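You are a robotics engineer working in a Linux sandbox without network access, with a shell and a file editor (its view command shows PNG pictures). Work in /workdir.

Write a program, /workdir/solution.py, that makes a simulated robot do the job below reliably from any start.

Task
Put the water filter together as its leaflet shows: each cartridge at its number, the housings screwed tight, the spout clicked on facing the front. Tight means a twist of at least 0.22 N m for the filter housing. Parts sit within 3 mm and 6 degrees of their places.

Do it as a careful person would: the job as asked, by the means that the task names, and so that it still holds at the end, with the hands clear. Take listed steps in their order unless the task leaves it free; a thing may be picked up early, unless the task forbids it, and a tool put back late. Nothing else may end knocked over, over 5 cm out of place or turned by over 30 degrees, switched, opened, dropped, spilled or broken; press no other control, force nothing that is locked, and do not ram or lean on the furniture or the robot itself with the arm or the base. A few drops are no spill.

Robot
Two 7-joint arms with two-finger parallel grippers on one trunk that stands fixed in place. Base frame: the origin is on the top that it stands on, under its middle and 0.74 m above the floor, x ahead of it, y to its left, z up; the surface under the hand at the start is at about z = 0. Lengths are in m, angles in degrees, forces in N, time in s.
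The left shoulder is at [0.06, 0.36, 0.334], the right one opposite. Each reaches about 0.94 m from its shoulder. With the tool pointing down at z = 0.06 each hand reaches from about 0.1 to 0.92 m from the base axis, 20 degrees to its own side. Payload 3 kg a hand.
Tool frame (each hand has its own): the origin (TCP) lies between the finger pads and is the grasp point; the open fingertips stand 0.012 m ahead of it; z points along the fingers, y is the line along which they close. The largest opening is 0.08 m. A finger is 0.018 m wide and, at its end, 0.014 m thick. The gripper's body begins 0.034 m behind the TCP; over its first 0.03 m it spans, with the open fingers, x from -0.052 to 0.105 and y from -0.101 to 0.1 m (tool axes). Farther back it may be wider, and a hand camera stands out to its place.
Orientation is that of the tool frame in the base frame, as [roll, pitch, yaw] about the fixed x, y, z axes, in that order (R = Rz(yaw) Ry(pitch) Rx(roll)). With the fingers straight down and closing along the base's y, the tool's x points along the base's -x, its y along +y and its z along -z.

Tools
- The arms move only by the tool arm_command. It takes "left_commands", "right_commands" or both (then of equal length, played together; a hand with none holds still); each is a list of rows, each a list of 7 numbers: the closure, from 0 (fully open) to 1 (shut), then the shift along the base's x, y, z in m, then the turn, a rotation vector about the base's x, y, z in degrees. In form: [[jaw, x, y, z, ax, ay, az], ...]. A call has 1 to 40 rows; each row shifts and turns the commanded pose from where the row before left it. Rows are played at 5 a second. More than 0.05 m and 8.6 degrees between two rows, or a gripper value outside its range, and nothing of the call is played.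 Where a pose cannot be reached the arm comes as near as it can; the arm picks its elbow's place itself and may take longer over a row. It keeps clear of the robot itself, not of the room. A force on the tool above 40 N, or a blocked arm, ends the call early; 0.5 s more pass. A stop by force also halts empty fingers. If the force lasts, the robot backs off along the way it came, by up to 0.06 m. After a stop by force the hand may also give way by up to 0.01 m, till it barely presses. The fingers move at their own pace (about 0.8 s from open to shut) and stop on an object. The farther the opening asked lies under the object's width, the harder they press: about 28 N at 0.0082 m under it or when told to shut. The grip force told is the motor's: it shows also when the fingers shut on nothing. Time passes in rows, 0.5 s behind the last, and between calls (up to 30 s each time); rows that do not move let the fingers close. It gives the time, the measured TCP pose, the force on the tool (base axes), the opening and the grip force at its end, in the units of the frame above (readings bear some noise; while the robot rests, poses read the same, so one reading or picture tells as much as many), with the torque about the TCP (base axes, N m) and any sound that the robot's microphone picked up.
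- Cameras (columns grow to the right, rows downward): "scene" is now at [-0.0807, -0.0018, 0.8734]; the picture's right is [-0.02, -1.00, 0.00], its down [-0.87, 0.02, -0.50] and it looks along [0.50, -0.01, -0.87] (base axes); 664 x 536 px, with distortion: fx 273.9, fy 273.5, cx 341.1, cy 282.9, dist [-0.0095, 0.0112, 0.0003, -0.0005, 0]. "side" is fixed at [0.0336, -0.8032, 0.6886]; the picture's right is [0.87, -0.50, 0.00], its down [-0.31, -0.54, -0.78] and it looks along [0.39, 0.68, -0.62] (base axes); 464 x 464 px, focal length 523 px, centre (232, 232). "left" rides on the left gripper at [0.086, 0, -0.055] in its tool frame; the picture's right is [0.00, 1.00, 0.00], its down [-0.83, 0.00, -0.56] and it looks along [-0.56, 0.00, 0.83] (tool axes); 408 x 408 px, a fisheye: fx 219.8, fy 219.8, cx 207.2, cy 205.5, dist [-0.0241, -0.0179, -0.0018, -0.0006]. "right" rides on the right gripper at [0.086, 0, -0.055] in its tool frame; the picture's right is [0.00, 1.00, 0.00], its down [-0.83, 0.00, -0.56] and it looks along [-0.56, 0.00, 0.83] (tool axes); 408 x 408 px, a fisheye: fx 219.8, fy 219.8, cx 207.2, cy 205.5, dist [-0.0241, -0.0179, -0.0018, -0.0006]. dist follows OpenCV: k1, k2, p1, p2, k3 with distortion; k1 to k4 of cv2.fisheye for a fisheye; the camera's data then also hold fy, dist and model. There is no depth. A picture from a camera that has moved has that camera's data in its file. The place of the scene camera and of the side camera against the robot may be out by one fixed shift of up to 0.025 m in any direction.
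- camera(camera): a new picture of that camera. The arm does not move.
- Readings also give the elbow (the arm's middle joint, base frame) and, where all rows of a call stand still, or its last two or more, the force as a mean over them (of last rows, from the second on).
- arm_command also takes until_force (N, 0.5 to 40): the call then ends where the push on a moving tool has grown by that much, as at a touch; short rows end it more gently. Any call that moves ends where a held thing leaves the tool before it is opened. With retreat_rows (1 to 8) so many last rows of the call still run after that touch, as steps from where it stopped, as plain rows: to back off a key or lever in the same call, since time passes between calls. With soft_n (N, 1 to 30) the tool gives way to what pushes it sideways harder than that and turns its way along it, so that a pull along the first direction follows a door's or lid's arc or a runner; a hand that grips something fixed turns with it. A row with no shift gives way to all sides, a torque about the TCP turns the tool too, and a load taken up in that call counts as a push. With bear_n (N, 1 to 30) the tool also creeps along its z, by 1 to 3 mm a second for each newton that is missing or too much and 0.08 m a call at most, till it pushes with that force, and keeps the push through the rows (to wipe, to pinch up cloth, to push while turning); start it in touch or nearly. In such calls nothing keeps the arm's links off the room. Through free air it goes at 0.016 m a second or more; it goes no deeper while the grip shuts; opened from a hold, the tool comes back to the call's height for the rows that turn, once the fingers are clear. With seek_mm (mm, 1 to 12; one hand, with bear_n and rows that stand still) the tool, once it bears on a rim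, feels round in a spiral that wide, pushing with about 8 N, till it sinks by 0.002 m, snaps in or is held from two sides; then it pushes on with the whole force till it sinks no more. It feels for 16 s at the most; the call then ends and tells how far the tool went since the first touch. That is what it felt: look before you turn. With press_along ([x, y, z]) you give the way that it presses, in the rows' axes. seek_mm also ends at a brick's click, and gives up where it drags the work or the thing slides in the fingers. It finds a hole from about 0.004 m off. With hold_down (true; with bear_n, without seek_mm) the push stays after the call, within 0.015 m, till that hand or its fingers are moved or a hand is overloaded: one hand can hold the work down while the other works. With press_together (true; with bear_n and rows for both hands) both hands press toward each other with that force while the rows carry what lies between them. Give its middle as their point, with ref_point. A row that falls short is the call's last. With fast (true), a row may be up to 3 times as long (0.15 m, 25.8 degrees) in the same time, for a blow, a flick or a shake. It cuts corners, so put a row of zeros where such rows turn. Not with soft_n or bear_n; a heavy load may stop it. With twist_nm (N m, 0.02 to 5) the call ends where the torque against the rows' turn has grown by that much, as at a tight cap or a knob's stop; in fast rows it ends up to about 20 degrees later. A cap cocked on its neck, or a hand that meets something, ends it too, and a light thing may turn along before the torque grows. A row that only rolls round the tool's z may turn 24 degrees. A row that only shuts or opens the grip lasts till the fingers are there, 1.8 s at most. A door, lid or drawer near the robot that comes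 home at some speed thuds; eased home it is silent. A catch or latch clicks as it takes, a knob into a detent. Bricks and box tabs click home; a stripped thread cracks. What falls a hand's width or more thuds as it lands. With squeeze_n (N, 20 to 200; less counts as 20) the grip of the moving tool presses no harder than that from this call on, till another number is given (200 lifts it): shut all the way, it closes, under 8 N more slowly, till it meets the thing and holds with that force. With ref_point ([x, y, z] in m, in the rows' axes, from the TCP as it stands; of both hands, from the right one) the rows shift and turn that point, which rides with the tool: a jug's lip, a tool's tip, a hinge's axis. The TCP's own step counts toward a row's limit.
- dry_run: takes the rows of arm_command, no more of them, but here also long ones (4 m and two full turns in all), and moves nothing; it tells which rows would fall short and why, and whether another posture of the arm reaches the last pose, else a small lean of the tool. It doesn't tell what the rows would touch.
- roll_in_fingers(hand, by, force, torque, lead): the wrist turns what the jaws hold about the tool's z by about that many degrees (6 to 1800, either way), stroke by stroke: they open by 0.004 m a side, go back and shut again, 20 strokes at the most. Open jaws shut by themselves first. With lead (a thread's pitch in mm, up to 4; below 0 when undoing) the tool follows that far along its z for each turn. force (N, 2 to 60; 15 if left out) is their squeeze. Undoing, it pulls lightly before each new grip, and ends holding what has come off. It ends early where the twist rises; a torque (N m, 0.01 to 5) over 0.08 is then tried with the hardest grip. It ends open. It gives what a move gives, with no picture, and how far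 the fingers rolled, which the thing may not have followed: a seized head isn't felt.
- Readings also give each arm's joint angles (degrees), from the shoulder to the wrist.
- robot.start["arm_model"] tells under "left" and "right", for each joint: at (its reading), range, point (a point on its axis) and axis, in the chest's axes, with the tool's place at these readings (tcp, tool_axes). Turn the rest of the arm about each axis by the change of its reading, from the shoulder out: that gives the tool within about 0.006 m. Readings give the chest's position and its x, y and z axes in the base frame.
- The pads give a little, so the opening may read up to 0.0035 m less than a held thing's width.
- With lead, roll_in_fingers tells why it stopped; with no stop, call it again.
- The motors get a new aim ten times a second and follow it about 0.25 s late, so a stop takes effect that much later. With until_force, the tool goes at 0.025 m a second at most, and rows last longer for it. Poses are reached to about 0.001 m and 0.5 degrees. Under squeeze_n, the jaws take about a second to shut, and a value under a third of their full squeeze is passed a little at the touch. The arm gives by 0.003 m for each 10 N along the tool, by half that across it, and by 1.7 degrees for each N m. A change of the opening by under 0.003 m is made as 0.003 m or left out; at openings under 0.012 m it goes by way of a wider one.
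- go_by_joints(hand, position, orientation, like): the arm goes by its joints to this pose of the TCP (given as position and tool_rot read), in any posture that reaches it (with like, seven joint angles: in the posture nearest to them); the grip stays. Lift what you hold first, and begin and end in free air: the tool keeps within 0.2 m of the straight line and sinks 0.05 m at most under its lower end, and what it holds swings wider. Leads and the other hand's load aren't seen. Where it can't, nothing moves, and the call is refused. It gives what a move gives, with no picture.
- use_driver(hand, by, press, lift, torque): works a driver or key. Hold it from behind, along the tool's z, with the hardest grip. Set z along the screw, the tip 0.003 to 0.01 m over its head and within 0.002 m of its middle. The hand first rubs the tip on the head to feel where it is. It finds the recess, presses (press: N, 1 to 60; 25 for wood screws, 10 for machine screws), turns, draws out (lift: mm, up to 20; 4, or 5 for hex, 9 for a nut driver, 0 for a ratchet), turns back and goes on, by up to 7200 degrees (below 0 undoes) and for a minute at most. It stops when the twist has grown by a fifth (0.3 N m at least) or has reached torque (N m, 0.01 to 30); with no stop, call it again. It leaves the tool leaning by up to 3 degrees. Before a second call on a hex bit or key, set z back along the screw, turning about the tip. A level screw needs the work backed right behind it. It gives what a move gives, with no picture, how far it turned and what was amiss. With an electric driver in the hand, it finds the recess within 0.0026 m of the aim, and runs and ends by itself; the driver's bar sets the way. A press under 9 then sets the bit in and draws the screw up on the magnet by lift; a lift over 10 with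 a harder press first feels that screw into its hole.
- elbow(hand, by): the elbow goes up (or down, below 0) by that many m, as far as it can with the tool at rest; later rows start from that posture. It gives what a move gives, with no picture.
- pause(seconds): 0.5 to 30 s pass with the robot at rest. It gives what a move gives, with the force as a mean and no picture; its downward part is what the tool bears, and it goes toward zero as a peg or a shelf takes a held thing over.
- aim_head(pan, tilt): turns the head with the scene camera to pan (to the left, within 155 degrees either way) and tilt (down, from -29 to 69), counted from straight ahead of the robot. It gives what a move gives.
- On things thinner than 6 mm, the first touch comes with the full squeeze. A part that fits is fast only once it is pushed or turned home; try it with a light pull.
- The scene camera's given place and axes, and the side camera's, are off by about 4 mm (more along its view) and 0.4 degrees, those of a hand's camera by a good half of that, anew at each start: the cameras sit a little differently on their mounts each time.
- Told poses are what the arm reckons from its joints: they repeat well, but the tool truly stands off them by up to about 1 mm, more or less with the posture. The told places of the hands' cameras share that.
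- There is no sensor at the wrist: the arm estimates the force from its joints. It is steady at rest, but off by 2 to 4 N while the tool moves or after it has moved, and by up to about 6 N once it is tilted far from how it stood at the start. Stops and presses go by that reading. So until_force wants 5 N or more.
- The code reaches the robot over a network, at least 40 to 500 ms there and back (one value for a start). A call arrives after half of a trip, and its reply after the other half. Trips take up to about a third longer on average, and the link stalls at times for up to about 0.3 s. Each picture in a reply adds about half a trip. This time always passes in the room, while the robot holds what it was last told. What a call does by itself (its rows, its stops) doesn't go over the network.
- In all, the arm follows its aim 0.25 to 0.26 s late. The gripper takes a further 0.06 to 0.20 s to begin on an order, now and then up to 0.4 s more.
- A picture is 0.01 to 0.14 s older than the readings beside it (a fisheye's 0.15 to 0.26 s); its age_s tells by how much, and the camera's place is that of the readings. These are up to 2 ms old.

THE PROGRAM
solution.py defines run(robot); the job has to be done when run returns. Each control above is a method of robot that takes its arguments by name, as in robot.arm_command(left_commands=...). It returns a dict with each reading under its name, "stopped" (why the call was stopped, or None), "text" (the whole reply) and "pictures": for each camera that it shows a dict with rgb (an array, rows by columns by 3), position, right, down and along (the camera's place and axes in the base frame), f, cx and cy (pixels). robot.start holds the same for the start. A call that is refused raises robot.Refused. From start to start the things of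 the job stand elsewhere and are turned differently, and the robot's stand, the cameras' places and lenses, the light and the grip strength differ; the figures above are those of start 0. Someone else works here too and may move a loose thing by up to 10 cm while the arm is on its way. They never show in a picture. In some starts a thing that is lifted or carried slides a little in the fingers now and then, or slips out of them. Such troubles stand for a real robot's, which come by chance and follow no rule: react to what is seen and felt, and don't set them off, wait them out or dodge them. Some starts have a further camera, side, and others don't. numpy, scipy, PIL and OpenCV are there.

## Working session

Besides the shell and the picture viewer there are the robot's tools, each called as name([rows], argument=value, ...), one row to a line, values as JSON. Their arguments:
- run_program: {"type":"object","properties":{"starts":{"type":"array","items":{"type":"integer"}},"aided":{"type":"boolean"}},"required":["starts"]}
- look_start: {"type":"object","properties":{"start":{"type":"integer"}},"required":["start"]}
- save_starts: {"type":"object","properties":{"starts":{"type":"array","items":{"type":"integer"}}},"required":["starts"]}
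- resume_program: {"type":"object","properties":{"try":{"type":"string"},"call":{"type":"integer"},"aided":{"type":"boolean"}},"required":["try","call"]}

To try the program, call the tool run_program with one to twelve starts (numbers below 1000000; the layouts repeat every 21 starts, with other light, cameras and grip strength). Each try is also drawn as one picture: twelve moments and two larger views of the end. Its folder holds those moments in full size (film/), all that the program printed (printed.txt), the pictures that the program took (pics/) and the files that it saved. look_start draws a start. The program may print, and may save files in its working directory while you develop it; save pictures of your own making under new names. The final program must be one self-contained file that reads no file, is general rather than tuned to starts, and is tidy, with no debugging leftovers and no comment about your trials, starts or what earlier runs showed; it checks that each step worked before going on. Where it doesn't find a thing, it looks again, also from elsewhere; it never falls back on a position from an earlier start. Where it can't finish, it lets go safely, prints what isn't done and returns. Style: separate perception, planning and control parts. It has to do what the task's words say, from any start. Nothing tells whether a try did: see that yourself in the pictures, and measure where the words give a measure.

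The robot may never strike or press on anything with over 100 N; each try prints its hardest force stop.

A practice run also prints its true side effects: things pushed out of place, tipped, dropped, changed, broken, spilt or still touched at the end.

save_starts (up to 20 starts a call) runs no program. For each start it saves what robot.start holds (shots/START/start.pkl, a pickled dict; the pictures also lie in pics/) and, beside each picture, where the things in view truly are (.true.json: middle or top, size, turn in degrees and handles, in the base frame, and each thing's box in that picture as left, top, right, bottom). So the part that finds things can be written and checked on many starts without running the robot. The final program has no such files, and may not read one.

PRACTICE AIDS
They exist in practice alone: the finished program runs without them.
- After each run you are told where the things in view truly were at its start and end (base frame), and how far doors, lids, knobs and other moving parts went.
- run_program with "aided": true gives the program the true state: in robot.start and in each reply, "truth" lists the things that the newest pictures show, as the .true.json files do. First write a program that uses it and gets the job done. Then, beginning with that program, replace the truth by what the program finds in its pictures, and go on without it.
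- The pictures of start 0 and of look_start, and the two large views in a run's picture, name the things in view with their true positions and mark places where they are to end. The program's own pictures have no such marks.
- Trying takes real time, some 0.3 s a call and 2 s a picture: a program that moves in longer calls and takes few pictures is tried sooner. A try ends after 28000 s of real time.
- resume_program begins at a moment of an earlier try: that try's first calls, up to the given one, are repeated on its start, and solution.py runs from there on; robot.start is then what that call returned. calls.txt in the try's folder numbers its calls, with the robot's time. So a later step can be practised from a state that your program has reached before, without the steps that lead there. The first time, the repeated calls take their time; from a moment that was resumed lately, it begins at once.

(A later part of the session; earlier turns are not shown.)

```bash
cd /workdir && cat src/e_planning.py
```

```text
# ======================================================================================
# Planning
# ======================================================================================

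CLUTTER_TOP = 0.115
CORNER_FROM_BASE, NEAREST_CORNER = (0.46, -0.85), (0.72, -0.72)
LIFT = 0.15
CARRYING_HEIGHT = 0.17
PAD_TIP, PAD_HALF_WIDTH, FINGER_THICKNESS = 0.012, 0.009, 0.014
STEEPEST, LEAST_GAP = -0.33, 0.002
CAUTIONS = (1.0, 0.7, 0.45)
SPINS = [turn(Z, yaw) for yaw in range(0, 360, 15)]
JOINT_WEIGHTS = np.array([1.0, 1.0, 1.0, 1.0, 0.8, 0.6, 0.35])
READY = np.array([10.0, -20.0, 0.0, 125.0, 0.0, 75.0, -45.0])


def grip_width(kind):
    return {RING: 2 * RING_WALL, SPOUT: 0.022}.get(kind, 2 * kind.radius)


def grip_opening(kind):
    return grip_width(kind) + 2 * {RING: 0.0045, SPOUT: 0.008}.get(kind, 0.009)


class Grip:
    """A way to hold a part: the tool's pose in the part's frame, and a cost."""

    def __init__(self, kind, tool, cost=0.0):
        self.kind, self.tool, self.cost = kind, tool, cost
        self.hand_balls = np.vstack([HAND_BALLS, finger_balls(grip_opening(kind))])
        self.load_balls = load_balls(Thing(kind, inverse(tool)))

    @property
    def spares_tube(self):
        """Whether the hand gets into this grip on the spout, and shuts, without touching the tube."""
        way = self.hand_balls[:, :3] - np.linspace(0, 0.06, 9)[:, None, None] * Z
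        shut = finger_balls(grip_width(SPOUT))
        return ((nearest_surface(SPOUT.solids, carry(self.tool, way)) - self.hand_balls[:, 3]).min() > 0.002
                and (nearest_surface(SPOUT.solids[2:], carry(self.tool, shut[:, :3])) - shut[:, 3]).min() > 0.0025)


def grip_across(kind, height, yaw, tilt, depth=0.003, cost=0.0):
    """The pads meet the part's axis at that height, `depth` ahead of the TCP."""
    return Grip(kind, shift(0, 0, height) @ pointing_down(yaw, tilt) @ shift(0, 0, -depth), cost)


def pad_drop(tilt, depth):
    """How far the lowest corner of a tilted pad lies under the point of contact."""
    return (PAD_TIP - depth) * np.cos(np.radians(tilt)) + PAD_HALF_WIDTH * abs(np.sin(np.radians(tilt)))


@functools.cache
def upright_grips(kind):
    """Grips on a standing part; those of a round part may be spun about its axis."""
    tilts = (0, 15, -15, 28, -28, 38, -38, 48, -48)
    if kind is RING:
        depth = PAD_TIP - RING_WALL + 0.0005
        return [Grip(RING, shift(0, side * RING_RADIUS, 0.0005 + pad_drop(tilt, depth)) @ pointing_down(0, tilt)
                     @ shift(np.sign(tilt) * 0.005, 0, -depth), 12 * abs(tilt))
                for tilt in (0, 12, -12, 24, -24, 36, -36) for side in (1, -1)]
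    if kind is CAP:
        return [grip_across(CAP, 0.0025 + pad_drop(tilt, 0.0065), 0, tilt, 0.0065, 4 * abs(tilt)) for tilt in tilts]
    if kind is SPOUT:
        slants = (0.047, 0), (0.047, 25), (0.047, -25), (0.04, 25), (0.04, 40), (0.047, -40), (0.03, 45), (0.03, -45)
        out_of_sight = {yaw: 500 * (abs(yaw) > 90) for yaw in range(-180, 180, 15)}
        grips = [grip_across(SPOUT, height, yaw, tilt, 0.005, 2 * abs(tilt) + 2 * abs(yaw % 180 - 90) + cost)
                 for height, tilt in slants for yaw, cost in out_of_sight.items()]
        return [grip for grip in grips if grip.spares_tube]
    return [grip_across(kind, kind.height - 0.016, 0, tilt, cost=4 * abs(tilt)) for tilt in tilts]


def lying_grips(part):
    """Grips across a part that lies on its side, clear of what it lies on. The slanted ones serve to stand it up."""
    kind, upward = part.kind, heading(part.pose[2, :2])
    depth = {SPOUT: 0.0075, CAP: 0.0065}.get(kind, 0.003)

    def height(tilt):
        if kind is CAP:
            return 0.0025 + pad_drop(tilt, depth)
        if kind is SPOUT:
            return 0.03 if tilt < 60 else 0.034
        return kind.height - 0.018 if tilt < 70 else 0.55 * kind.height

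    costs = {tilt: 3 * abs(tilt - 45) for tilt in (45, 35, 28, 55, 66)} | {90: 0, 75: 60, 108: 60, 125: 120}
    grips = [grip_across(kind, height(tilt), upward + yaw + roll, side * tilt, depth, cost + 8 * abs(roll))
             for tilt, cost in costs.items() for yaw, side in ((0, 1), (180, -1)) for roll in (0, 9, -9, 18, -18)]
    tips = np.array(rectangle(0, 0, PAD_TIP, 2 * PAD_HALF_WIDTH, grip_opening(kind) + 2 * FINGER_THICKNESS))
    return [grip for grip in grips
            if carry(part.pose @ grip.tool, tips)[:, 2].min() > part.floor + 0.0005 and (kind is not SPOUT or grip.spares_tube)]


def grips_on(part):
    if part.lean > 135:
        return [Grip(part.kind, part.kind.inverted @ grip.tool, grip.cost) for grip in upright_grips(part.kind)]
    return upright_grips(part.kind) if part.lean < 45 else lying_grips(part)


def table_gap(tool):
    """How far the gripper's body stays above the table, less a reserve."""
    return (carry(tool, HAND_BALLS[:, :3])[:, 2] - HAND_BALLS[:, 3]).min() - 0.003


def is_usable(tool):
    return tool[2, 2] < STEEPEST and table_gap(tool) > LEAST_GAP


def resting_poses(grip, upright):
    """Poses over the origin in which a part can be stood up, or laid down, from that grip."""
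    if upright:
        stances = [np.eye(4)]
    else:
        stances = LYING_SPOUTS if grip.kind is SPOUT else [grip.kind.lying @ turn(Z, -heading(grip.tool[:2, 2]))]
    return [spin @ stance for stance in stances if is_usable(stance @ grip.tool) for spin in SPINS]


def load_balls(load):
    """Balls that cover a held part, in the frame in which its pose is given."""
    kind = load.kind
    if kind is RING:
        balls = np.c_[ring_of(10) * RING_RADIUS + RING_WALL * Z, np.full(10, 0.004)]
    else:
        radius = min(0.45 * kind.radius, kind.height / 2)
        levels = np.linspace(radius, kind.height - radius, int(kind.height / 0.02) + 1)
        balls = np.vstack([np.c_[ring_of(6) * (kind.radius - radius) + z * Z, np.full(6, radius)] for z in levels])
    if kind is SPOUT:
        balls = np.vstack([balls, np.c_[SPOUT_TUBE, np.full(len(SPOUT_TUBE), 0.005)]])
    return np.c_[carry(load.pose, balls[:, :3]), balls[:, 3]]


class Reach:
    """A tool pose at work with the straight ways in and out, and once planned the arm and its posture to start from."""

    def __init__(self, tool, way_in, way_out, hand_balls, cost=0.0, grip=None, part=None, target=None):
        self.tool, self.way_in, self.way_out, self.hand_balls, self.cost = tool, way_in, way_out, hand_balls, cost
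        self.grip, self.part, self.target = grip, part, target
        self.hand = self.joints = None


def back_way(tool, rise):
    """The way back along the fingers that rises by so much."""
    return tool[:3, 2] * rise / tool[2, 2]


def spun(pose, kind):
    return [pose @ spin for spin in SPINS] if kind.symmetric else [pose]


def pick_reaches(part, grips):
    poses = [part.pose] if 45 < part.lean < 135 else spun(part.pose, part.kind)
    tools = [(grip, pose @ grip.tool) for grip, pose in itertools.product(grips, poses)]
    return [Reach(tool, back_way(tool, LIFT), back_way(tool, LIFT), grip.hand_balls, grip.cost, grip, part)
            for grip, tool in tools if is_usable(tool)]


def place_reaches(grip, targets):
    """Ways to set the held part straight down at one of the target poses."""
    tools = [(target, target @ grip.tool) for target in targets]
    return [Reach(tool, (CARRYING_HEIGHT - target[2, 3]) * Z, back_way(tool, max(0.07, LIFT + PAD_TIP - tool[2, 3])),
                  grip.hand_balls, grip=grip, target=target) for target, tool in tools if is_usable(tool)]


def bare_reaches(tools, opening, rise):
    """Ways for the empty hand straight down to one of the tool poses."""
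    return [Reach(tool, rise * Z, rise * Z, np.vstack([HAND_BALLS, finger_balls(opening)]), cost) for tool, cost in tools]


def lookout(hand, side, turn_count=0):
    """A tool pose high above the table from which the hand's camera sees much of it; each turn has other ones."""
    x, yaw, tilt = ((0.46, 0, 22), (0.36, 25, 5), (0.52, -20, 30), (0.4, 0, 10))[turn_count % 4]
    sign = 1 if hand == "left" else -1
    return shift(x, sign * side, 0.36) @ pointing_down(sign * yaw, tilt)


def base_lookouts(base, arm):
    """Tool poses close above the base from which the camera sees it from three sides."""
    ahead = heading(base.middle - arm.shoulder)
    return [base.pose @ shift(*at, 0.18) @ pointing_down(ahead + yaw) for at, yaw in zip(NECKS, (45, -25, -95))]


def effort(start, end):
    return length((end - start) * JOINT_WEIGHTS)


class Workspace:
    """What one arm has to keep clear of while the other stands still, and the ways through it."""

    def __init__(self, hand, arms, postures, things, caution=1.0):
        other = HANDS[hand == "left"]
        self.hand, self.arm, self.now, self.things, self.caution = hand, arms[hand], postures[hand], things, caution
        self.pedestals = [self.arm.pedestal, arms[other].pedestal]
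        middles, self.other_radii = arms[other].placed_balls(postures[other], COARSE_HAND)
        self.other_middles = middles[0]
        self.corner = things[0].pose[:2, 3] + CORNER_FROM_BASE if things else NEAREST_CORNER
        self.random = np.random.default_rng(0)

    def room_gap(self, middles, radii):
        """The least distance from the things for each set of balls."""
        gaps = np.full(middles.shape[:2], 0.06)
        low = middles[..., 2] - radii < 0.33
        if low.any() and self.things:
            distances = np.min([thing.distance(middles[low]) for thing in self.things], axis=0)
            gaps[low] = distances - np.broadcast_to(radii, low.shape)[low]
        return gaps.min(1)

    def robot_slack(self, middles, radii):
        """By how much each posture keeps the distances that the robot wants from itself."""
        def between(first, second, second_radii):
            squares = length(first)[..., None] ** 2 + length(second)[..., None, :] ** 2 \
                - 2 * first @ np.swapaxes(second, -1, -2)
            return (np.sqrt(np.maximum(squares, 0)) - second_radii).min(-1)

        links = len(self.arm.balls)
        outer, hand = slice(21, None), slice(links, None)
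        walls = np.minimum(self.corner[0] - middles[:, 10:, 0], middles[:, 10:, 1] - self.corner[1])
        slack = [nearest_surface(self.pedestals, middles[:, 10:]) - radii[10:] - 0.043 * self.caution,
                 nearest_surface(POST, middles[:, 10:]) - radii[10:] - 0.015,
                 between(middles[:, 10:], self.other_middles, self.other_radii) - radii[10:] - 0.05 - 0.035 * self.caution,
                 between(middles[:, outer], middles[:, :10], radii[:10]) - radii[outer] - 0.005,
                 between(middles[:, hand], middles[:, :21], radii[:21]) - radii[hand] - 0.025 * self.caution,
                 middles[:, 5:25, 2] - radii[5:25] - 0.06,
                 walls - radii[10:] - 0.02 * self.caution]
        return np.concatenate(slack, axis=1).min(1)

    def travel_slack(self, joints, tool_balls):
        middles, radii = self.arm.placed_balls(joints, np.vstack([COARSE_HAND, tool_balls]))
        height = (middles[:, 5:, 2] - radii[5:]).min(1) - CLUTTER_TOP
        return np.c_[self.robot_slack(middles, radii), self.room_gap(middles, radii) - 0.02, height]

    def straight(self, start, goal, tool_balls, least):
        joints = np.linspace(start, goal, int(np.abs(goal - start).max() / 2) + 2)
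        return all((self.travel_slack(part, tool_balls) >= least).all() for part in (joints[::5], joints))

    def route(self, goal, tool_balls):
        """Postures to pass through, by straight moves of the joints, from the present one to the goal."""
        least = np.minimum(0, self.travel_slack([self.now, goal], tool_balls).min(0) - 0.003)

        def leg(start, end):
            if self.straight(start, end, tool_balls, least):
                return [end]
            spread = np.linspace(4, 35, 150)[:, None] / JOINT_WEIGHTS * self.random.normal(size=(150, 7))
            vias = start + self.random.uniform(0.15, 0.85, (150, 1)) * (end - start) + spread
            vias = np.clip(vias, self.arm.low + 8, self.arm.high - 8)
            vias = vias[(self.travel_slack(vias, tool_balls) > (0.005, 0.005, 0.04)).all(1)]
            for via in sorted(vias, key=lambda via: effort(start, via) + effort(via, end))[:25]:
                if self.straight(start, via, tool_balls, least) and self.straight(via, end, tool_balls, least):
                    return [via, end]
            return None

        direct = leg(self.now, goal)
        if direct:
            return direct
        for middle in (READY, (READY + goal) / 2, (READY + self.now) / 2):
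            first, second = leg(self.now, middle), leg(middle, goal)
            if first and second:
                return first + second
        return None

    def hand_gaps(self, reaches):
        """The least distance from everything, on the way out of each reach, of the open hand and of what it picks up."""
        def gaps_along(shares, balls_of):
            middles = np.concatenate([carry(reach.tool, balls_of(reach)[:, :3]) + np.outer(shares, reach.way_out)[:, None]
                                      for reach in reaches])
            return self.room_gap(middles, balls_of(reaches[0])[:, 3]).reshape(len(reaches), -1).min(1)

        part = reaches[0].part
        first = 0.02 if part and part.kind is RING else 0
        gaps = gaps_along((first, 0.08, 0.16, 0.3, 0.5, 0.75, 1), lambda reach: reach.hand_balls)
        if part:
            gaps = np.minimum(gaps, gaps_along(np.linspace(0.1, 0.8, 6), lambda reach: reach.grip.load_balls) + 0.005)
        return np.minimum(gaps, [table_gap(reach.tool) for reach in reaches])

    def follow(self, joints, tools, ways, balls):
        """Postures at the ends of straight ways from the tool poses, and the least slack on each."""
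        slack, links = np.full(len(joints), np.inf), len(self.arm.balls)
        for share in (0, 0.2, 0.45, 0.7, 1):
            goals = tools.copy()
            goals[:, :3, 3] += share * ways
            joints, reached = self.arm.solve(goals, joints, rounds=8, margin=-9)
            middles, radii = self.arm.placed_balls(joints, balls)
            limits = np.minimum(joints - self.arm.low, self.arm.high - joints).min(1)
            slack = np.min([slack, self.robot_slack(middles, radii), (limits - 3) * 0.003, np.where(reached, 1, -1),
                            self.room_gap(middles[:, :links], radii[:links]) - 0.015], axis=0)
        return joints, slack

    def workable(self, reaches, guesses=5, wanted=8):
        """The cheapest of the reaches that the arm can make, each with its posture, best first."""
        gaps = self.hand_gaps(reaches) if reaches else np.zeros(0)
        clear = np.flatnonzero(gaps >= LEAST_GAP)
        if not len(clear):
            return []
        index = np.repeat(clear, guesses + 2)
        starts = self.random.uniform(self.arm.low, self.arm.high, (len(clear), guesses + 2, 7))
        starts[:, :, 1:4] = (0, 0, 130) + 0.6 * (starts[:, :, 1:4] - (0, 0, 90))
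        starts[:, 0], starts[:, 1, :6] = self.now, READY[:6]
        tools, ways_in, ways_out, costs = (np.array([getattr(reaches[i], name) for i in index])
                                           for name in ("tool", "way_in", "way_out", "cost"))
        halfway = tools.copy()
        halfway[:, :3, 3] += ways_in / 2
        joints, reached = self.arm.solve(halfway, starts.reshape(-1, 7))
        costs = costs + 0.5 * effort(self.now, joints) + effort(READY, joints) + 12000 * np.maximum(0, 0.014 - gaps[index])
        order = [k for k in np.argsort(costs) if reached[k]]
        balls, options = np.vstack([COARSE_HAND, reaches[0].hand_balls[len(HAND_BALLS)::2]]), []
        while order and len(options) < wanted:
            batch, order = order[:5 * wanted + 10], order[5 * wanted + 10:]
            entry, slack_in = self.follow(joints[batch], tools[batch], ways_in[batch], balls)
            _, slack_out = self.follow(joints[batch], tools[batch], ways_out[batch], balls)
            for k, slack, posture in zip(batch, np.minimum(slack_in, slack_out), entry):
                if slack > 0:
                    option = copy.copy(reaches[index[k]])
                    option.hand, option.joints = self.hand, posture
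                    option.cost = costs[k] + 3000 * max(0, 0.02 - slack)
                    options.append(option)
        return sorted(options, key=lambda option: option.cost)

    def free_roll(self, reach):
        """How far the last joint alone can turn the tool clockwise at the end of a reach, less a reserve."""
        arm = self.arm
        joints = arm.solve(reach.tool, reach.joints)[0] + np.outer(np.arange(0, 320, 10), arm.roll_sense * np.eye(7)[6])
        slack = self.robot_slack(*arm.placed_balls(joints, COARSE_HAND))
        in_range = (joints[:, 6] > arm.low[6] + 5) & (joints[:, 6] < arm.high[6] - 5)
        return 10 * np.argmin(np.r_[(slack > 0) & in_range, False]) - 45


def fits(kind, seat):
    return seat is not None and seat.kind is kind


def by_preference(plans):
    """Plans paired with degrees of caution: a longer way round is better than the closest squeeze."""
    return [*itertools.product(plans, CAUTIONS[:-1]), *itertools.product(plans, CAUTIONS[-1:])]


def cheapest(reaches):
    return min(filter(None, reaches), key=lambda reach: reach.cost, default=None)


class Planner:
    """Chooses the part, the arm, the grip and the posture for each move. The arm that is not in use is parked."""

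    def __init__(self, scene, hands):
        self.scene, self.hands, self.failed, self.barred, self.seatings = scene, hands, [], [], {}
        self.arms = {name: hand.arm for name, hand in hands.items()}
        self.parking = {name: arm.solve(lookout(name, 0.42), READY)[0][0] for name, arm in self.arms.items()}

    def workspace(self, hand, caution, ignored=()):
        things = [thing for thing in self.scene.things() if thing not in ignored]
        return Workspace(hand, self.arms, {**self.parking, hand: self.hands[hand].joints}, things, caution)

    def route(self, hand, goal):
        postures = {name: each.joints for name, each in self.hands.items()}
        load = self.hands[hand].load
        balls = np.vstack([finger_balls(self.hands[hand].gap)] + ([load_balls(load)] if load else []))
        for caution in CAUTIONS:
            route = Workspace(hand, self.arms, postures, self.scene.things(), caution).route(goal, balls)
            if route:
                return route
        raise Barred(f"there is no clear way for the {hand} arm")

    def best(self, hand, reaches, caution, ignored=()):
        """The cheapest of the reaches that can be made. Those like one that has failed cost more or are left out."""
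        def like(reach, others):
            return [other for other in others if other.hand == hand and length(reach.tool[:3, 3] - other.tool[:3, 3]) < 0.03]

        reaches = [copy.copy(reach) for reach in reaches if not like(reach, self.barred)]
        for reach in reaches:
            for failed in like(reach, self.failed):
                reach.cost += 300 * ramp(length(step_between(reach.tool, failed.tool)[3:]), 60, 10)
        return cheapest(self.workspace(hand, caution, ignored).workable(reaches))

    def best_of_both(self, reaches):
        found = (cheapest(self.best(hand, reaches, caution) for hand in HANDS) for caution in CAUTIONS)
        return next(filter(None, found), None)

    def out_of_the_way(self, part):
        """A part and the rest under it do not count as obstacles to picking it up."""
        return [part] + [thing for thing in self.scene.fixtures if thing.kind is REST and part.rests_on(thing)]

    def is_clear(self, reach):
        ignored = self.out_of_the_way(reach.part) if reach.part else ()
        return self.workspace(reach.hand, 1.0, ignored).hand_gaps([reach])[0] > 0

    def seat_targets(self, seat):
        return spun(shift(0, 0, seat.entry + 0.004 if seat.kind is RING else 0) @ self.scene.place_of(seat), seat.kind)

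    def seating(self, hand, grip, seat, caution):
        key = hand, grip.tool.tobytes(), caution
        if key not in self.seatings:
            self.seatings[key] = self.best(hand, place_reaches(grip, self.seat_targets(seat)), caution)
        return self.seatings[key]

    def picking(self, hand, part, grips, caution, ignored=()):
        return self.best(hand, pick_reaches(part, grips), caution, self.out_of_the_way(part) + list(ignored))

    def direct_pick(self, part, seat, caution, ignored=()):
        """The best way to pick a part up in a grip in which it can be seated."""
        picks = []
        for hand in HANDS:
            grips = [copy.copy(grip) for grip in grips_on(part) if self.seating(hand, grip, seat, caution)]
            for grip in grips:
                grip.cost += self.seating(hand, grip, seat, caution).cost
            picks.append(self.picking(hand, part, grips, caution, ignored))
        return cheapest(picks)

    def free_spots(self, part):
        """Roomy places for a part on the table near the base, best first."""
        spots = grid(np.arange(0.16, 0.6, 0.02), np.arange(-0.5, 0.51, 0.02), 0.01)
        room = np.minimum(nearest_surface(self.scene.things(but=part) + POST, spots),
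                          nearest_surface([arm.pedestal for arm in self.arms.values()], spots) - 0.08)
        costs, chosen = 0.15 * length(spots - self.scene.base.middle) - np.minimum(room, 0.12), []
        for index in np.argsort(costs):
            if len(chosen) < 6 and room[index] > 0.07 and all(length(spots[index] - spot) > 0.08 for spot in chosen):
                chosen.append(spots[index] * (1, 1, 0))
        return chosen

    def leads_on(self, part, seat, caution, ignored):
        """Whether a part that rests there could be seated, or at least stood up."""
        slanted = [grip for grip in grips_on(part) if resting_poses(grip, upright=True)] if part.lean > 45 else []
        return (any(self.picking(hand, part, slanted, caution, ignored) for hand in HANDS)
                or bool(self.direct_pick(part, seat, caution, ignored)))

    def staging(self, hand, grip, seat, caution, upright, part=None):
        """A way to stand or lay a part on a free spot; the one for the seat has to be of use there."""
        for spot in self.free_spots(part):
            reaches = place_reaches(grip, [shift(spot) @ pose for pose in resting_poses(grip, upright)])
            for _ in range(1 if upright and grip.kind.symmetric else 4):
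                reach = self.best(hand, reaches, caution, [part])
                if not reach:
                    break
                if not fits(grip.kind, seat) or self.leads_on(Thing(grip.kind, reach.target), seat, caution, [part]):
                    return reach
                reaches = [other for other in reaches if length(step_between(other.target, reach.target)[3:]) > 40]
        return None

    def staged_pick(self, part, seat, caution, upright=True):
        """The best way to pick a part up in a grip in which it can be put down elsewhere."""
        grips = {hand: [grip for grip in grips_on(part) if resting_poses(grip, upright)] for hand in HANDS}
        for _ in range(8):
            pick = cheapest(self.picking(hand, part, grips[hand], caution) for hand in HANDS)
            if not pick or self.staging(pick.hand, pick.grip, seat, caution, upright, part):
                return pick
            grips[pick.hand].remove(pick.grip)
        return None

    def relaid_pick(self, part, seat, caution):
        """The same for a part that cannot be stood up from where it is, and is laid down another way first."""
        return self.staged_pick(part, seat, caution, upright=False) if part.lean > 45 else None

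    def clearing_pick(self, part, seat, caution):
        """The best way to pick up a neighbour that keeps the hands from a part, or else one that stands close to it."""
        def frees(other):
            return any(self.picking(hand, part, grips_on(part), caution, [other]) for hand in HANDS)

        neighbours = sorted((other for other in self.scene.loose if other is not part),
                            key=lambda other: length(other.middle - part.middle))[:3]
        close = [other for other in neighbours if length(other.middle - part.middle) < 0.11]
        picks = (plan(other, seat, caution) for other in [*filter(frees, neighbours), *close]
                 for plan in (self.staged_pick, self.relaid_pick))
        return next(filter(None, picks), None)

    def next_pick(self, seat):
        """The best way to get a part for a seat; one that lies on that seat has to be the one."""
        parts, self.seatings = [part for part in self.scene.loose if part.kind is seat.kind], {}
        parts = [part for part in parts if length((part.middle - self.scene.place_of(seat)[:3, 3])[:2]) < 0.03] or parts
        for plan, caution in by_preference((self.direct_pick, self.staged_pick, self.relaid_pick, self.clearing_pick)):
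            pick = cheapest(plan(part, seat, caution) for part in parts)
            if pick:
                return pick
        raise Lost(f"no {seat.kind.name} is within reach")

    def next_place(self, hand, seat):
        """The way to seat what a hand holds, with True, or else to put it down on the table, with False."""
        load, self.seatings = self.hands[hand].load, {}
        grip = Grip(load.kind, inverse(load.pose))
        for goal, caution in by_preference(["seated"] * fits(load.kind, seat) + ["upright", "lying"]):
            if goal == "seated":
                reach = self.seating(hand, grip, seat, caution)
            else:
                reach = self.staging(hand, grip, seat, caution, goal == "upright")
            if reach:
                return reach, goal == "seated"
        raise Setback(f"there is no place for the {load.kind.name}")

    def screwing(self, point, opening):
        """An upright reach for a point, from which the wrist has the longest clockwise stroke, and that stroke."""
        tools = [(shift(point) @ spin @ pointing_down(0), 0) for spin in SPINS[::2]]
        for caution in CAUTIONS:
            found = []
            for hand in HANDS:
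                space = self.workspace(hand, caution)
                for reach in space.workable(bare_reaches(tools, opening, 0.09), wanted=30):
                    stroke = space.free_roll(reach)
                    reach.cost += 300 * sum(failed.hand == hand for failed in self.failed[-2:])
                    found += [(reach.cost + 1e5 / stroke, reach, stroke)] if stroke > 50 else []
            if found:
                return min(found, key=lambda option: option[0])[1:]
        raise Setback("no hand can turn the housing")
```

```bash
cd /workdir && cat src/d_perception.py
```

```text
# ======================================================================================
# Perception
# ======================================================================================

LENS_LIMIT, FAR = 1.02, 1.5
WORK_AREA = Block((-0.1, -0.76, -0.01), (0.8, 0.72, 0.01))
TABLE_AROUND_BASE = Block((-0.4, -0.67, -0.01), (0.43, 0.62, 0.01))
# Hue and saturation of each colour in the plane of (red - green, green - blue), and the width in hue.
HUES = {"red": (10, 0.15, 0.33, 22), "orange": (55, 0.36, 0.48, 22), "wood": (42, 0.08, 0.2, 20),
        "green": (140, 0.15, 0.35, 30), "blue": (-130, 0.2, 0.4, 30), "glass": (-130, 0.05, 0.15, 35)}
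# The saturations between which a pale colour fades out.
PALE = {"white": (0.25, 0.15), "black": (0.25, 0.15), "steel": (0.25, 0.15), "wood": (0.56, 0.44)}
CELL = 0.004
LEAST_MERIT, SURE_MERIT = 0.15, 0.25
CAMERA_SPREAD = (0.003, 0.003, 0.004, 0.4, 0.4, 0.4)
ON_TABLE = (0.03, 0.03, 1e-5, 1e-3, 1e-3, 30.0)
AT_REST = (0.005, 0.005, 1e-5, 1e-3, 1e-3, 10.0)
BASE_AT_REST = (0.002, 0.002, 1e-5, 1e-3, 1e-3, 0.5)
ON_SEAT = (0.0007, 0.0007, 0.005, 5.0, 5.0, 10.0)
IN_HAND = (0.002, 0.0003, 0.002, 0.3, 2.0, 10.0)
RING_IN_HAND = (0.002, 0.0001, 1e-5, 4.0, 4.0, 0.1)
SLIDES = [np.eye(4), shift(0, 0, -0.005), shift(0.005, 0, 0), shift(-0.005, 0, 0), turn(Y, 8), turn(Y, -8)]
RING_SLIDES = [np.eye(4), shift(0.005, 0, 0), shift(-0.005, 0, 0), turn(Y, 12), turn(Y, -12), turn(X, 12), turn(X, -12)]
SEARCH_ORDER = [HOUSING, CAP, RING, CARTRIDGES[1], CARTRIDGES[2], CARTRIDGES[0], SPOUT]


def on_table(spots, known):
    """Which spots of the table's plane lie on the table; the first of the known things is the base."""
    x, y, _ = TABLE_AROUND_BASE.middle + (known[0].pose[:3, 3] if known else WORK_AREA.middle)
    return (np.abs(spots[..., 0] - x) < TABLE_AROUND_BASE.half[0]) & (np.abs(spots[..., 1] - y) < TABLE_AROUND_BASE.half[1])


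class Camera:
    """A fisheye on a hand. Its error against the told place is a shift and a rotation vector."""

    def __init__(self, picture):
        self.focal, self.centre = np.array([picture["f"], picture["fy"]]), np.array([picture["cx"], picture["cy"]])
        self.bend = np.poly1d([value for k in picture["dist"][3::-1] for value in (k, 0)] + [1, 0])
        self.error = np.zeros(6)
        rows, columns = picture["rgb"].shape[:2]
        offsets = (np.dstack(np.meshgrid(np.arange(columns), np.arange(rows))) - self.centre) / self.focal
        angles = np.linspace(0, 1.35, 100)
        angle = np.interp(length(offsets), self.bend(angles), angles)[..., None]
        self.rays = np.dstack([unit(offsets) * np.sin(angle), np.cos(angle)]).astype(np.float32)
        self.lit = length(offsets) < LENS_LIMIT

    def project(self, points):
        aside = np.hypot(points[..., 0], points[..., 1]) + 1e-9
        radius = self.bend(np.minimum(np.arctan2(aside, points[..., 2]), 1.35))
        return self.centre + self.focal * points[..., :2] * (radius / aside)[..., None]


class View:
    """A picture, scaled so that the bare table is of value 1, and which of its pixels the robot hides."""

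    def __init__(self, picture, camera, robot_balls, things):
        self.camera = camera
        self.told = frame(picture["position"], Rotation.from_matrix(
            np.transpose([picture["right"], picture["down"], picture["along"]])).as_matrix())
        self.range = self.range_up_to(robot_balls) * camera.lit
        self.open = self.range >= FAR
        rays = camera.rays @ self.pose[:3, :3].T
        self.ground = self.pose[:3, 3] + rays * self.pose[2, 3] / np.maximum(-rays[..., 2:], 1e-3)
        self.rgb = self.balanced(picture["rgb"].astype(np.float32) + 2, things)
        self.shares = {}

    @property
    def pose(self):
        return self.told @ shift(self.camera.error[:3]) @ turn(self.camera.error[3:])

    def project(self, points):
        return self.camera.project(carry(inverse(self.pose), points))

    @staticmethod
    def sample(image, pixels):
        flat = pixels.reshape(-1, pixels.shape[-2], 2).astype(np.float32)
        values = cv2.remap(image.astype(np.float32, copy=False), flat, None, cv2.INTER_LINEAR)
        return values.reshape(pixels.shape[:-1] + image.shape[2:])

    def range_up_to(self, balls):
        """For each pixel, how far the line of sight runs before it meets one of the balls."""
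        middles = carry(inverse(self.pose), balls[:, :3])
        ahead = (middles[:, 2] > -balls[:, 3]) & (length(middles) > balls[:, 3] + 0.02)
        middles, radii = middles[ahead].astype(np.float32), balls[ahead, 3].astype(np.float32)
        met = self.camera.rays[::2, ::2] @ unit(middles).T > np.cos(np.arcsin(radii / length(middles)) + 0.02)
        coarse = np.where(met, length(middles) - radii / 2, FAR).min(-1)
        return cv2.resize(coarse, self.camera.lit.shape[::-1], interpolation=cv2.INTER_NEAREST)

    def shows(self, points, others):
        """Which of the points neither the robot nor one of the other things hides."""
        ways = self.pose[:3, 3] - points
        shown = self.sample(self.range, self.project(points)) > length(ways)
        rays = points + unit(ways) * np.minimum(np.linspace(0.005, 0.16, 24)[:, None], length(ways))[..., None]
        for other in others:
            if shown.any() and length(points - other.middle).min() < 0.2 + other.kind.radius:
                shown[shown] = other.distance(rays[:, shown]).min(0) > 0.0015
        return shown

    def covered(self, things, margin=3):
        mask = np.zeros(self.open.shape, np.uint8)
        for thing in things:
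            corners = cv2.convexHull(self.project(carry(thing.pose, thing.kind.skin)).round().astype(np.int32))
            cv2.fillConvexPoly(mask, corners, 1)
            cv2.polylines(mask, [corners], True, 1, 2 * margin)
        return mask > 0

    def balanced(self, rgb, things):
        small = np.s_[1::4, 1::4]
        bare = on_table(self.ground[small], things) & (self.open & ~self.covered(things))[small]
        colours = cv2.blur(rgb, (4, 4))[small]
        table = typical = np.median(colours[bare if bare.sum() > 100 else self.open[small]], axis=0)
        for tolerance in (0.35, 0.25, 0.2):
            ratio = np.log(colours / table)
            plain = (bare & (np.abs(ratio.mean(-1)) < tolerance) & (np.ptp(ratio, axis=-1) < 0.15))[..., None]
            sums = cv2.GaussianBlur(np.dstack([colours * plain, plain]).astype(np.float32), (0, 0), 7)
            table = (sums[..., :3] + 0.02 * typical) / (sums[..., 3:] + 0.02)
        return rgb / cv2.resize(table.astype(np.float32), rgb.shape[1::-1])

    def share(self, colour):
        """For each pixel, from 0 to 1, how much it looks like that colour."""
        if colour not in self.shares:
            rgb = cv2.GaussianBlur(self.rgb, (0, 0), 0.7)
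            red, green, blue = np.moveaxis(rgb / np.maximum(rgb.max(-1, keepdims=True), 0.5), -1, 0)
            saturation, brightness = np.hypot(red - green, green - blue), rgb.mean(-1)
            if colour in HUES:
                hue, faint, full, width = HUES[colour]
                off = (np.degrees(np.arctan2(green - blue, red - green)) - hue + 180) % 360 - 180
                share = ramp(saturation, faint, full) * np.exp(-(off / width) ** 4)
            elif colour == "steel":
                disc = cv2.getStructuringElement(cv2.MORPH_ELLIPSE, (5, 5))
                contrast = ramp(cv2.morphologyEx(np.log(brightness), cv2.MORPH_GRADIENT, disc), 0.12, 0.4)
                sheen = np.maximum(ramp(cv2.blur(red - blue, (3, 3)), 0.02, 0.06), ramp(brightness, 1.15, 1.4))
                share = (contrast + sheen) / 2
            else:
                share = ramp(brightness, *((1.05, 1.5) if colour == "white" else (0.75, 0.5)))
            self.shares[colour] = share * ramp(saturation, *PALE[colour]) if colour in PALE else share
        return self.shares[colour]

    def evidence(self, colour, known):
        """The share of a colour and a mask of the pixels that known things cannot account for, as two channels."""
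        alike = [thing for thing in known if colour in PALE or thing.kind is LEAFLET
                 or thing.kind is not BASE and any(colour == shown for shown, _, _ in thing.kind.colours)]
        usable = self.open & on_table(self.ground, known) if colour in PALE else self.open | (self.share(colour) > 0.5)
        usable &= ~self.covered(alike)
        return np.dstack([self.share(colour) * usable, usable]).astype(np.float32)


def colour_score(thing, views, known):
    """How well the colours at a thing's place bear it out, and how much of it is in sight of the best view."""
    score, weights, sight = 0.0, 1e-6, np.zeros(len(views))
    for colour, points, weight in thing.kind.colours:
        placed = carry(thing.pose, points)
        found = np.array([view.shows(placed, known) @ view.sample(view.evidence(colour, known), view.project(placed))
                          for view in views]) / len(placed)
        score += weight * found[:, 0].sum()
        weights += max(weight, 0) * found[:, 1].sum()
        sight += max(weight, 0) * found[:, 1]
    return score / weights, sight.max() / thing.kind.weight


def visible_edges(thing, view, others):
    """Points on the edges that a thing shows in a view, with their tangents, outward directions and tones."""
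    edges, eye = thing.kind.edges, carry(inverse(thing.pose), view.pose[:3, 3])
    sight, tangents, radii = edges["point"] - eye, edges["tangent"], edges["radius"][:, None]
    square = sight - tangents * np.sum(sight * tangents, axis=1, keepdims=True)
    sine = np.minimum(radii / (length(square)[:, None] + 1e-9), 1)
    outward = unit(np.cross(sight, tangents)) * edges["side"][:, None]
    points = edges["point"] + radii * (outward * np.sqrt(1 - sine ** 2) - unit(square) * sine)
    sight, depths = unit(points - eye), np.geomspace(0.002, 0.11, 12)[:, None, None]
    beside = points + 0.0008 * outward
    free = nearest_surface(thing.kind.solids, beside - sight * depths[3:]).min(0) > -0.0003
    alone = nearest_surface(thing.kind.solids, beside + sight * np.vstack([depths, 0 * depths[:1]])).min(0) > 0
    shown = free & (alone | ~edges["silhouette"]) & (sine[:, 0] < 0.9)
    points = carry(thing.pose, points)
    if shown.any():
        shown[shown] = view.shows(points[shown], others)
    turned = thing.pose[:3, :3].T
    return points[shown], tangents[shown] @ turned, outward[shown] @ turned, edges["tone"][shown]


def edge_offsets(view, pixels, normals, tones, reach):
    """How far along its normal each edge lies from where it was expected, in pixels, and how clear it is."""
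    offsets = np.arange(-round(2 * reach) - 4, round(2 * reach) + 5) / 2
    sideways = normals[:, ::-1] * (1, -1)
    spots = pixels[:, None] + normals[:, None] * offsets[:, None]
    colours = np.mean([view.sample(view.rgb, spots + sideways[:, None] * side) for side in (-1, 0, 1)], axis=0)
    changes = (colours[:, :-2] - colours[:, 2:]) / (0.4 + 0.6 * colours[:, 1:-1].mean(-1, keepdims=True))
    changes = cv2.GaussianBlur(changes, (5, 1), 1.0)
    either_way = np.hypot(changes.mean(-1), 1.5 * (changes[..., 0] - changes[..., 2]))
    falls = np.where(tones.any(1)[:, None], np.einsum("nkc,nc->nk", changes, tones), either_way)
    before, here, after, offsets = falls[:, :-2], falls[:, 1:-1], falls[:, 2:], offsets[2:-2]
    peaks = np.where((here >= before) & (here > after), np.sqrt(ramp(here, 0.015, 0.3)), 0)
    best = np.arange(len(pixels)), np.argmax(peaks * np.exp(-0.7 * (offsets / reach) ** 2), axis=1)
    between = 0.5 * (before - after)[best] / np.minimum((before - 2 * here + after)[best], -1e-9)
    return offsets[best[1]] + 0.5 * np.clip(between, -1, 1), ramp(peaks[best], 0.1, 0.55)


def fit(thing, views, others, spread, doubt=0.005, pivot=None, camera=None):
    """Moves a thing until its edges match the pictures, and tells the share of them that do.

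    `spread` is how freely it may shift along and turn about the pivot's axes, `doubt` how far off it may be at first.
    With `camera`, that camera's error is adjusted as well.
    """
    thing, start, moved, support = Thing(thing.kind, thing.pose), thing.pose, np.zeros(6), 0.0
    pivot = shift(thing.middle) if pivot is None else pivot
    axes, stiffness = pivot[:3, :3], 1 / np.r_[spread, CAMERA_SPREAD] ** 2
    for narrowing in (1, 1, 0.7, 0.5, 0.35, 0.25, 0.15, 0.1):
        rows, misses, weights = [], [], []
        for view in views:
            points, tangents, outward, tones = visible_edges(thing, view, others)
            if not len(points):
                continue
            pixels, eye = view.project(points), view.pose
            slopes = np.stack([view.project(points + 1e-5 * axis) - pixels for axis in np.eye(3)], -1) / 1e-5
            normals = unit(np.einsum("npx,nx->np", slopes, tangents))[:, ::-1] * (1, -1)
            pulls = np.einsum("np,npx->nx", normals, slopes)
            signs = np.sign(np.sum(pulls * outward, axis=1, keepdims=True))
            normals, pulls = normals * signs, pulls * signs
            reach = np.clip(narrowing * doubt * np.median(length(pulls)), 1.8, 16)
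            offsets, clarity = edge_offsets(view, pixels, normals, tones, reach)
            of_thing = [pulls @ axes, np.radians(np.cross(points - carry(pivot, moved[:3]), pulls) @ axes)]
            of_camera = np.c_[-pulls @ eye[:3, :3], -np.radians(np.cross(points - eye[:3, 3], pulls) @ eye[:3, :3])]
            rows.append(np.hstack(of_thing + [of_camera * (view.camera is camera)]))
            misses.append(offsets)
            weights.append(np.c_[clarity, np.full(len(points), reach)])
        if not rows:
            break
        rows, misses, (clarity, reach) = np.vstack(rows), np.concatenate(misses), np.vstack(weights).T
        so_far, change = np.r_[moved, camera.error if camera else np.zeros(6)], np.zeros(12)
        for scale in (0.8, 0.5, 0.35):
            trust = clarity / (1 + ((misses - rows @ change) / (scale * reach)) ** 2) ** 2
            change = np.linalg.solve(rows.T @ (rows * trust[:, None]) + np.diag(stiffness),
                                     rows.T @ (trust * misses) - stiffness * so_far)
        moved += change[:6]
        thing.pose = pivot @ shift(moved[:3]) @ turn(moved[3:]) @ inverse(pivot) @ start
        if camera:
            camera.error = camera.error + change[6:]
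        support = np.sum(clarity * np.exp(-((misses - rows @ change) / 1.2) ** 2)) / max(len(misses), 24)
    return thing, support


class Sweep:
    """Searches a part of the table for things, by the colours that the views show at their would-be places."""

    def __init__(self, views, middle=None, radius=None):
        low, high = WORK_AREA.middle - WORK_AREA.half, WORK_AREA.middle + WORK_AREA.half
        if middle is not None:
            low, high = np.maximum(low, middle - radius - 0.07), np.minimum(high, middle + radius + 0.07)
        self.views, self.pixels = views, {}
        self.spots = np.stack(np.meshgrid(*(np.arange(low[i], high[i], CELL) for i in (0, 1)), [0.0], indexing="ij"), -1)[:, :, 0]
        self.wanted = np.ones(self.spots.shape[:2], bool) if middle is None else length((self.spots - middle)[..., :2]) < radius

    def layer(self, level, evidence):
        """The evidence of all views together on one level plane."""
        if level not in self.pixels:
            self.pixels[level] = [view.project(self.spots + level * CELL * Z).astype(np.float32) for view in self.views]
        return sum(view.sample(image, pixels) for view, image, pixels in zip(self.views, evidence, self.pixels[level]))

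    def scores(self, kind, stances, known):
        """For each stance and spot, how well the colours agree with a thing of that kind there."""
        evidence = {colour: [view.evidence(colour, known) for view in self.views] for colour, _, _ in kind.colours}
        layers, maps, (rows, columns), margin = {}, [], self.wanted.shape, 65
        for stance in stances:
            found, seen = np.zeros((2, rows, columns), np.float32)
            for colour, points, weight in kind.colours:
                for i, j, level in np.round(carry(stance, points) / CELL).astype(int) + (margin, margin, 0):
                    if (colour, level) not in layers:
                        layers[colour, level] = np.pad(np.moveaxis(self.layer(level, evidence[colour]), -1, 0),
                                                       ((0, 0), (margin, margin), (margin, margin)))
                    window = layers[colour, level][:, i:i + rows, j:j + columns] / len(points)
                    found += weight * window[0]
                    seen += max(weight, 0) * window[1]
            maps.append(found / np.maximum(seen, 0.7 * kind.weight * np.sqrt(len(self.views))))
        return np.array(maps)

    def guesses(self, kind, stances, known, count):
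        """The likeliest poses of a thing of that kind, no two of them alike."""
        scores = self.scores(kind, stances, known) * (self.wanted & on_table(self.spots, known))
        for index in np.argsort(-scores.max(0), axis=None)[:400]:
            i, j = np.unravel_index(index, self.wanted.shape)
            best = np.argmax(scores[:, i, j])
            if scores[best, i, j] > 0.15:
                guess = Thing(kind, shift(self.spots[i, j]) @ stances[best])
                scores[:, max(i - 3, 0):i + 4, max(j - 3, 0):j + 4] = 0
                if is_possible(guess, known):
                    yield guess
                    count -= 1
            if not count:
                return

    def find(self, kind, known, expected=None):
        """The thing of that kind that the views bear out best, or None. An expected one is given some preference."""
        count = 4 if kind.colours[0][0] in PALE else 2
        guesses = [guess for stances in stances_of(kind) for guess in self.guesses(kind, stances, known, count)]
        guesses += [twin for guess in guesses for twin in reversed_twins(guess)]
        found = [judged(guess, self.views, known, ON_TABLE, 0.008) for guess in guesses]
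        if best_of(found):
            found += [judged(guess, self.views, known, ON_TABLE, 0.004) for guess in nudged(best_of(found))]
        if expected:
            merit, thing = judged(expected, self.views, known, ON_TABLE, 0.004)
            found.append((1.5 * merit, thing))
        return best_of(found)


def stances_of(kind):
    """Groups of poses, with the middle over the origin, in which a thing may rest."""
    def spun(pose, yaws):
        return [turn(Z, yaw) @ pose for yaw in yaws]

    if kind is RING:
        return [[shift(0, 0, floor)] for floor in (REST_TOP, 0, DECK)]
    if kind is CAP:
        return [[np.eye(4)], [shift(0, 0, DECK)]]
    if kind in (BASE, LEAFLET):
        return [spun(np.eye(4), range(-30, 31, 3))]
    if kind is REST:
        return [spun(np.eye(4), range(-90, 90, 4))]
    if kind is SPOUT:
        return [spun(pose, range(0, 360, 12)) for pose in [np.eye(4)] + LYING_SPOUTS]
    return [[np.eye(4)], spun(kind.lying, range(0, 360, 12))]


def reversed_twins(thing):
    """A lying housing looks much the same from either end."""
    if thing.kind is HOUSING and thing.lean > 45:
        return [Thing(HOUSING, shift(thing.middle) @ turn(Z, 180) @ shift(-thing.middle) @ thing.pose)]
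    return []


def nudged(thing):
    """Other starts for a fit, which may otherwise hang on a highlight or a shadow."""
    return [Thing(thing.kind, shift(0.005 * spoke) @ thing.pose) for spoke in ring_of(4)]


def is_possible(thing, known):
    """Whether a thing would be clear of the known ones, with something to rest on."""
    points = carry(thing.pose, thing.kind.colours[0][1])
    if thing.kind is not LEAFLET and nearest_surface(known + POST, points).min() < -0.003:
        return False
    return thing.floor < 0.01 or any(thing.rests_on(other) for other in known if other.kind in (BASE, REST))


def judged(guess, views, known, spread, doubt, pivot=None):
    """The merit of a guess once it is fitted, from 0 to 1, and the fitted thing.

    Colour helps to search the table for a grey thing but says little from close by; there its edges count twice.
    """
    thing, support = fit(guess, views, known, spread, doubt, pivot)
    if spread is not ON_TABLE and thing.kind.colours[0][0] in PALE:
        return support ** 2, thing
    score, sight = colour_score(thing, views, known)
    return max(score, 0) * support * ramp(sight, 0.1, 0.4), thing


def best_of(judgements, least=LEAST_MERIT):
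    merit, thing = max(judgements, key=lambda pair: pair[0], default=(0.0, None))
    return thing if merit > least else None


def find_in_hand(load, tool, view):
    """A held part's pose in the tool's frame, as the hand's own camera shows it, or None."""
    if load.kind is RING:
        slides, spread, pivot = RING_SLIDES, RING_IN_HAND, tool @ shift(load.middle * (1, 0, 1))
    else:
        foot, axis = load.pose[:3, 3], unit(load.pose[:3, 2] * (1, 0, 1))
        slides, spread = SLIDES + ([] if load.kind.symmetric else [turn(Z, 10), turn(Z, -10)]), IN_HAND
        pivot = tool @ frame(foot - axis * (foot @ axis), np.c_[np.cross(Y, axis), Y, axis])
    found = [judged(Thing(load.kind, pivot @ slide @ inverse(pivot) @ tool @ load.pose), [view], [], spread, 0.003, pivot)
             for slide in slides]
    thing = best_of(found + [(1.3 * found[0][0], found[0][1])])
    return thing and Thing(load.kind, inverse(tool) @ thing.pose)


def is_in_hand(load, tool, view):
    """Whether the hand's own camera shows a part just there in the tool's frame."""
    return judged(Thing(load.kind, tool @ load.pose), [view], [], ON_SEAT[:2] + (0.001, 2.0, 2.0, 1.0), 0.002)[0] > 0.4


class Scene:
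    """What stands on the table, as far as the pictures have shown it."""

    def __init__(self):
        self.base, self.fixtures, self.loose, self.filled = None, [], [], []

    def place_of(self, seat):
        return self.base.pose @ seat.pose

    def mounted(self, but=None):
        return [Thing(seat.kind, self.place_of(seat)) for seat in self.filled if seat is not but]

    def things(self, but=None):
        if not self.base:
            return []
        return [thing for thing in [self.base] + self.fixtures + self.loose if thing is not but] + self.mounted(but)

    def find_fixtures(self, views):
        sweep = Sweep(views)
        base = sweep.find(BASE, [], self.base)
        leaflet = base and sweep.find(LEAFLET, [base])
        if not leaflet:
            raise Lost("the base and its leaflet were not seen")
        self.base, self.fixtures = base, [leaflet]

    def calibrate(self, camera, views):
        """Finds how a camera sits on its hand, from views of the base from several sides."""
        for doubt in (0.008, 0.003):
            self.base, _ = fit(self.base, views, self.mounted(), ON_TABLE, doubt, camera=camera)

    def find_parts(self, views, held):
        """Looks for all parts that are neither mounted nor held; the colourful ones first, since they are the surest."""
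        self.find_fixtures(views)
        sweep, self.loose = Sweep(views), []
        self.fixtures += filter(None, [sweep.find(REST, self.things())])
        wanted = [seat.kind for seat in SEATS if seat not in self.filled]
        for kind in held:
            wanted.remove(kind)
        for kind in sorted(wanted, key=SEARCH_ORDER.index):
            self.loose += filter(None, [sweep.find(kind, self.things())])

    def track(self, part, view):
        """Brings a loose part's pose up to date, and forgets the part if it is nowhere near."""
        others = self.things(but=part)
        found = (best_of([judged(guess, [view], others, AT_REST, 0.004) for guess in [part] + nudged(part)], SURE_MERIT)
                 or Sweep([view], part.middle, 0.13).find(part.kind, others, part))
        if not found:
            self.loose.remove(part)
            raise Lost(f"the {part.kind.name} is no longer where it was")
        part.pose = found.pose

    def track_neighbours(self, middle, view, held=()):
        """Follows the loose parts around a place if they have plainly left their spots."""
        for part in self.loose:
            others = self.things(but=part) + list(held)
            if length(part.middle - middle) < 0.25:
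                score, sight = colour_score(part, [view], others)
                if sight > 0.6 and score < 0.15:
                    found = Sweep([view], part.middle, 0.13).find(part.kind, others, part)
                    part.pose = found.pose if found else part.pose

    def track_base(self, view, held=()):
        """Brings the base's pose up to date, if enough of it is in sight."""
        others = self.things(but=self.base) + list(held)
        if len(visible_edges(self.base, view, others)[0]) >= 25:
            base, support = fit(self.base, [view], others, BASE_AT_REST, 0.003)
            if support < 0.35:
                raise Lost("the base is not where it was")
            self.base = base

    def inspect(self, seat, view):
        """The part on a seat, with its pose in the seat's frame, or None if there is none."""
        place = self.place_of(seat)
        guesses = [Thing(seat.kind, place @ stance) for stance in stances_on(seat)]
        thing = best_of([judged(guess, [view], self.things(but=seat), ON_SEAT, 0.003) for guess in guesses])
        return thing and Thing(seat.kind, inverse(place) @ thing.pose)


def stances_on(seat):
    """Poses, in a seat's frame, in which a part may have come to rest on it."""
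    if seat.kind is RING:
        cocked = shift(0, 0, 0.0095) @ turn(Y, 20) @ shift(-RING.middle)
        return [np.eye(4), shift(0, 0, NECK_TOP - DECK)] + [turn(Z, yaw) @ cocked for yaw in range(0, 360, 45)]
    return [shift(0, 0, height) @ turn(Z, yaw) for height in (0, 0.006, 0.012) for yaw in (0, 8, -8)]
```

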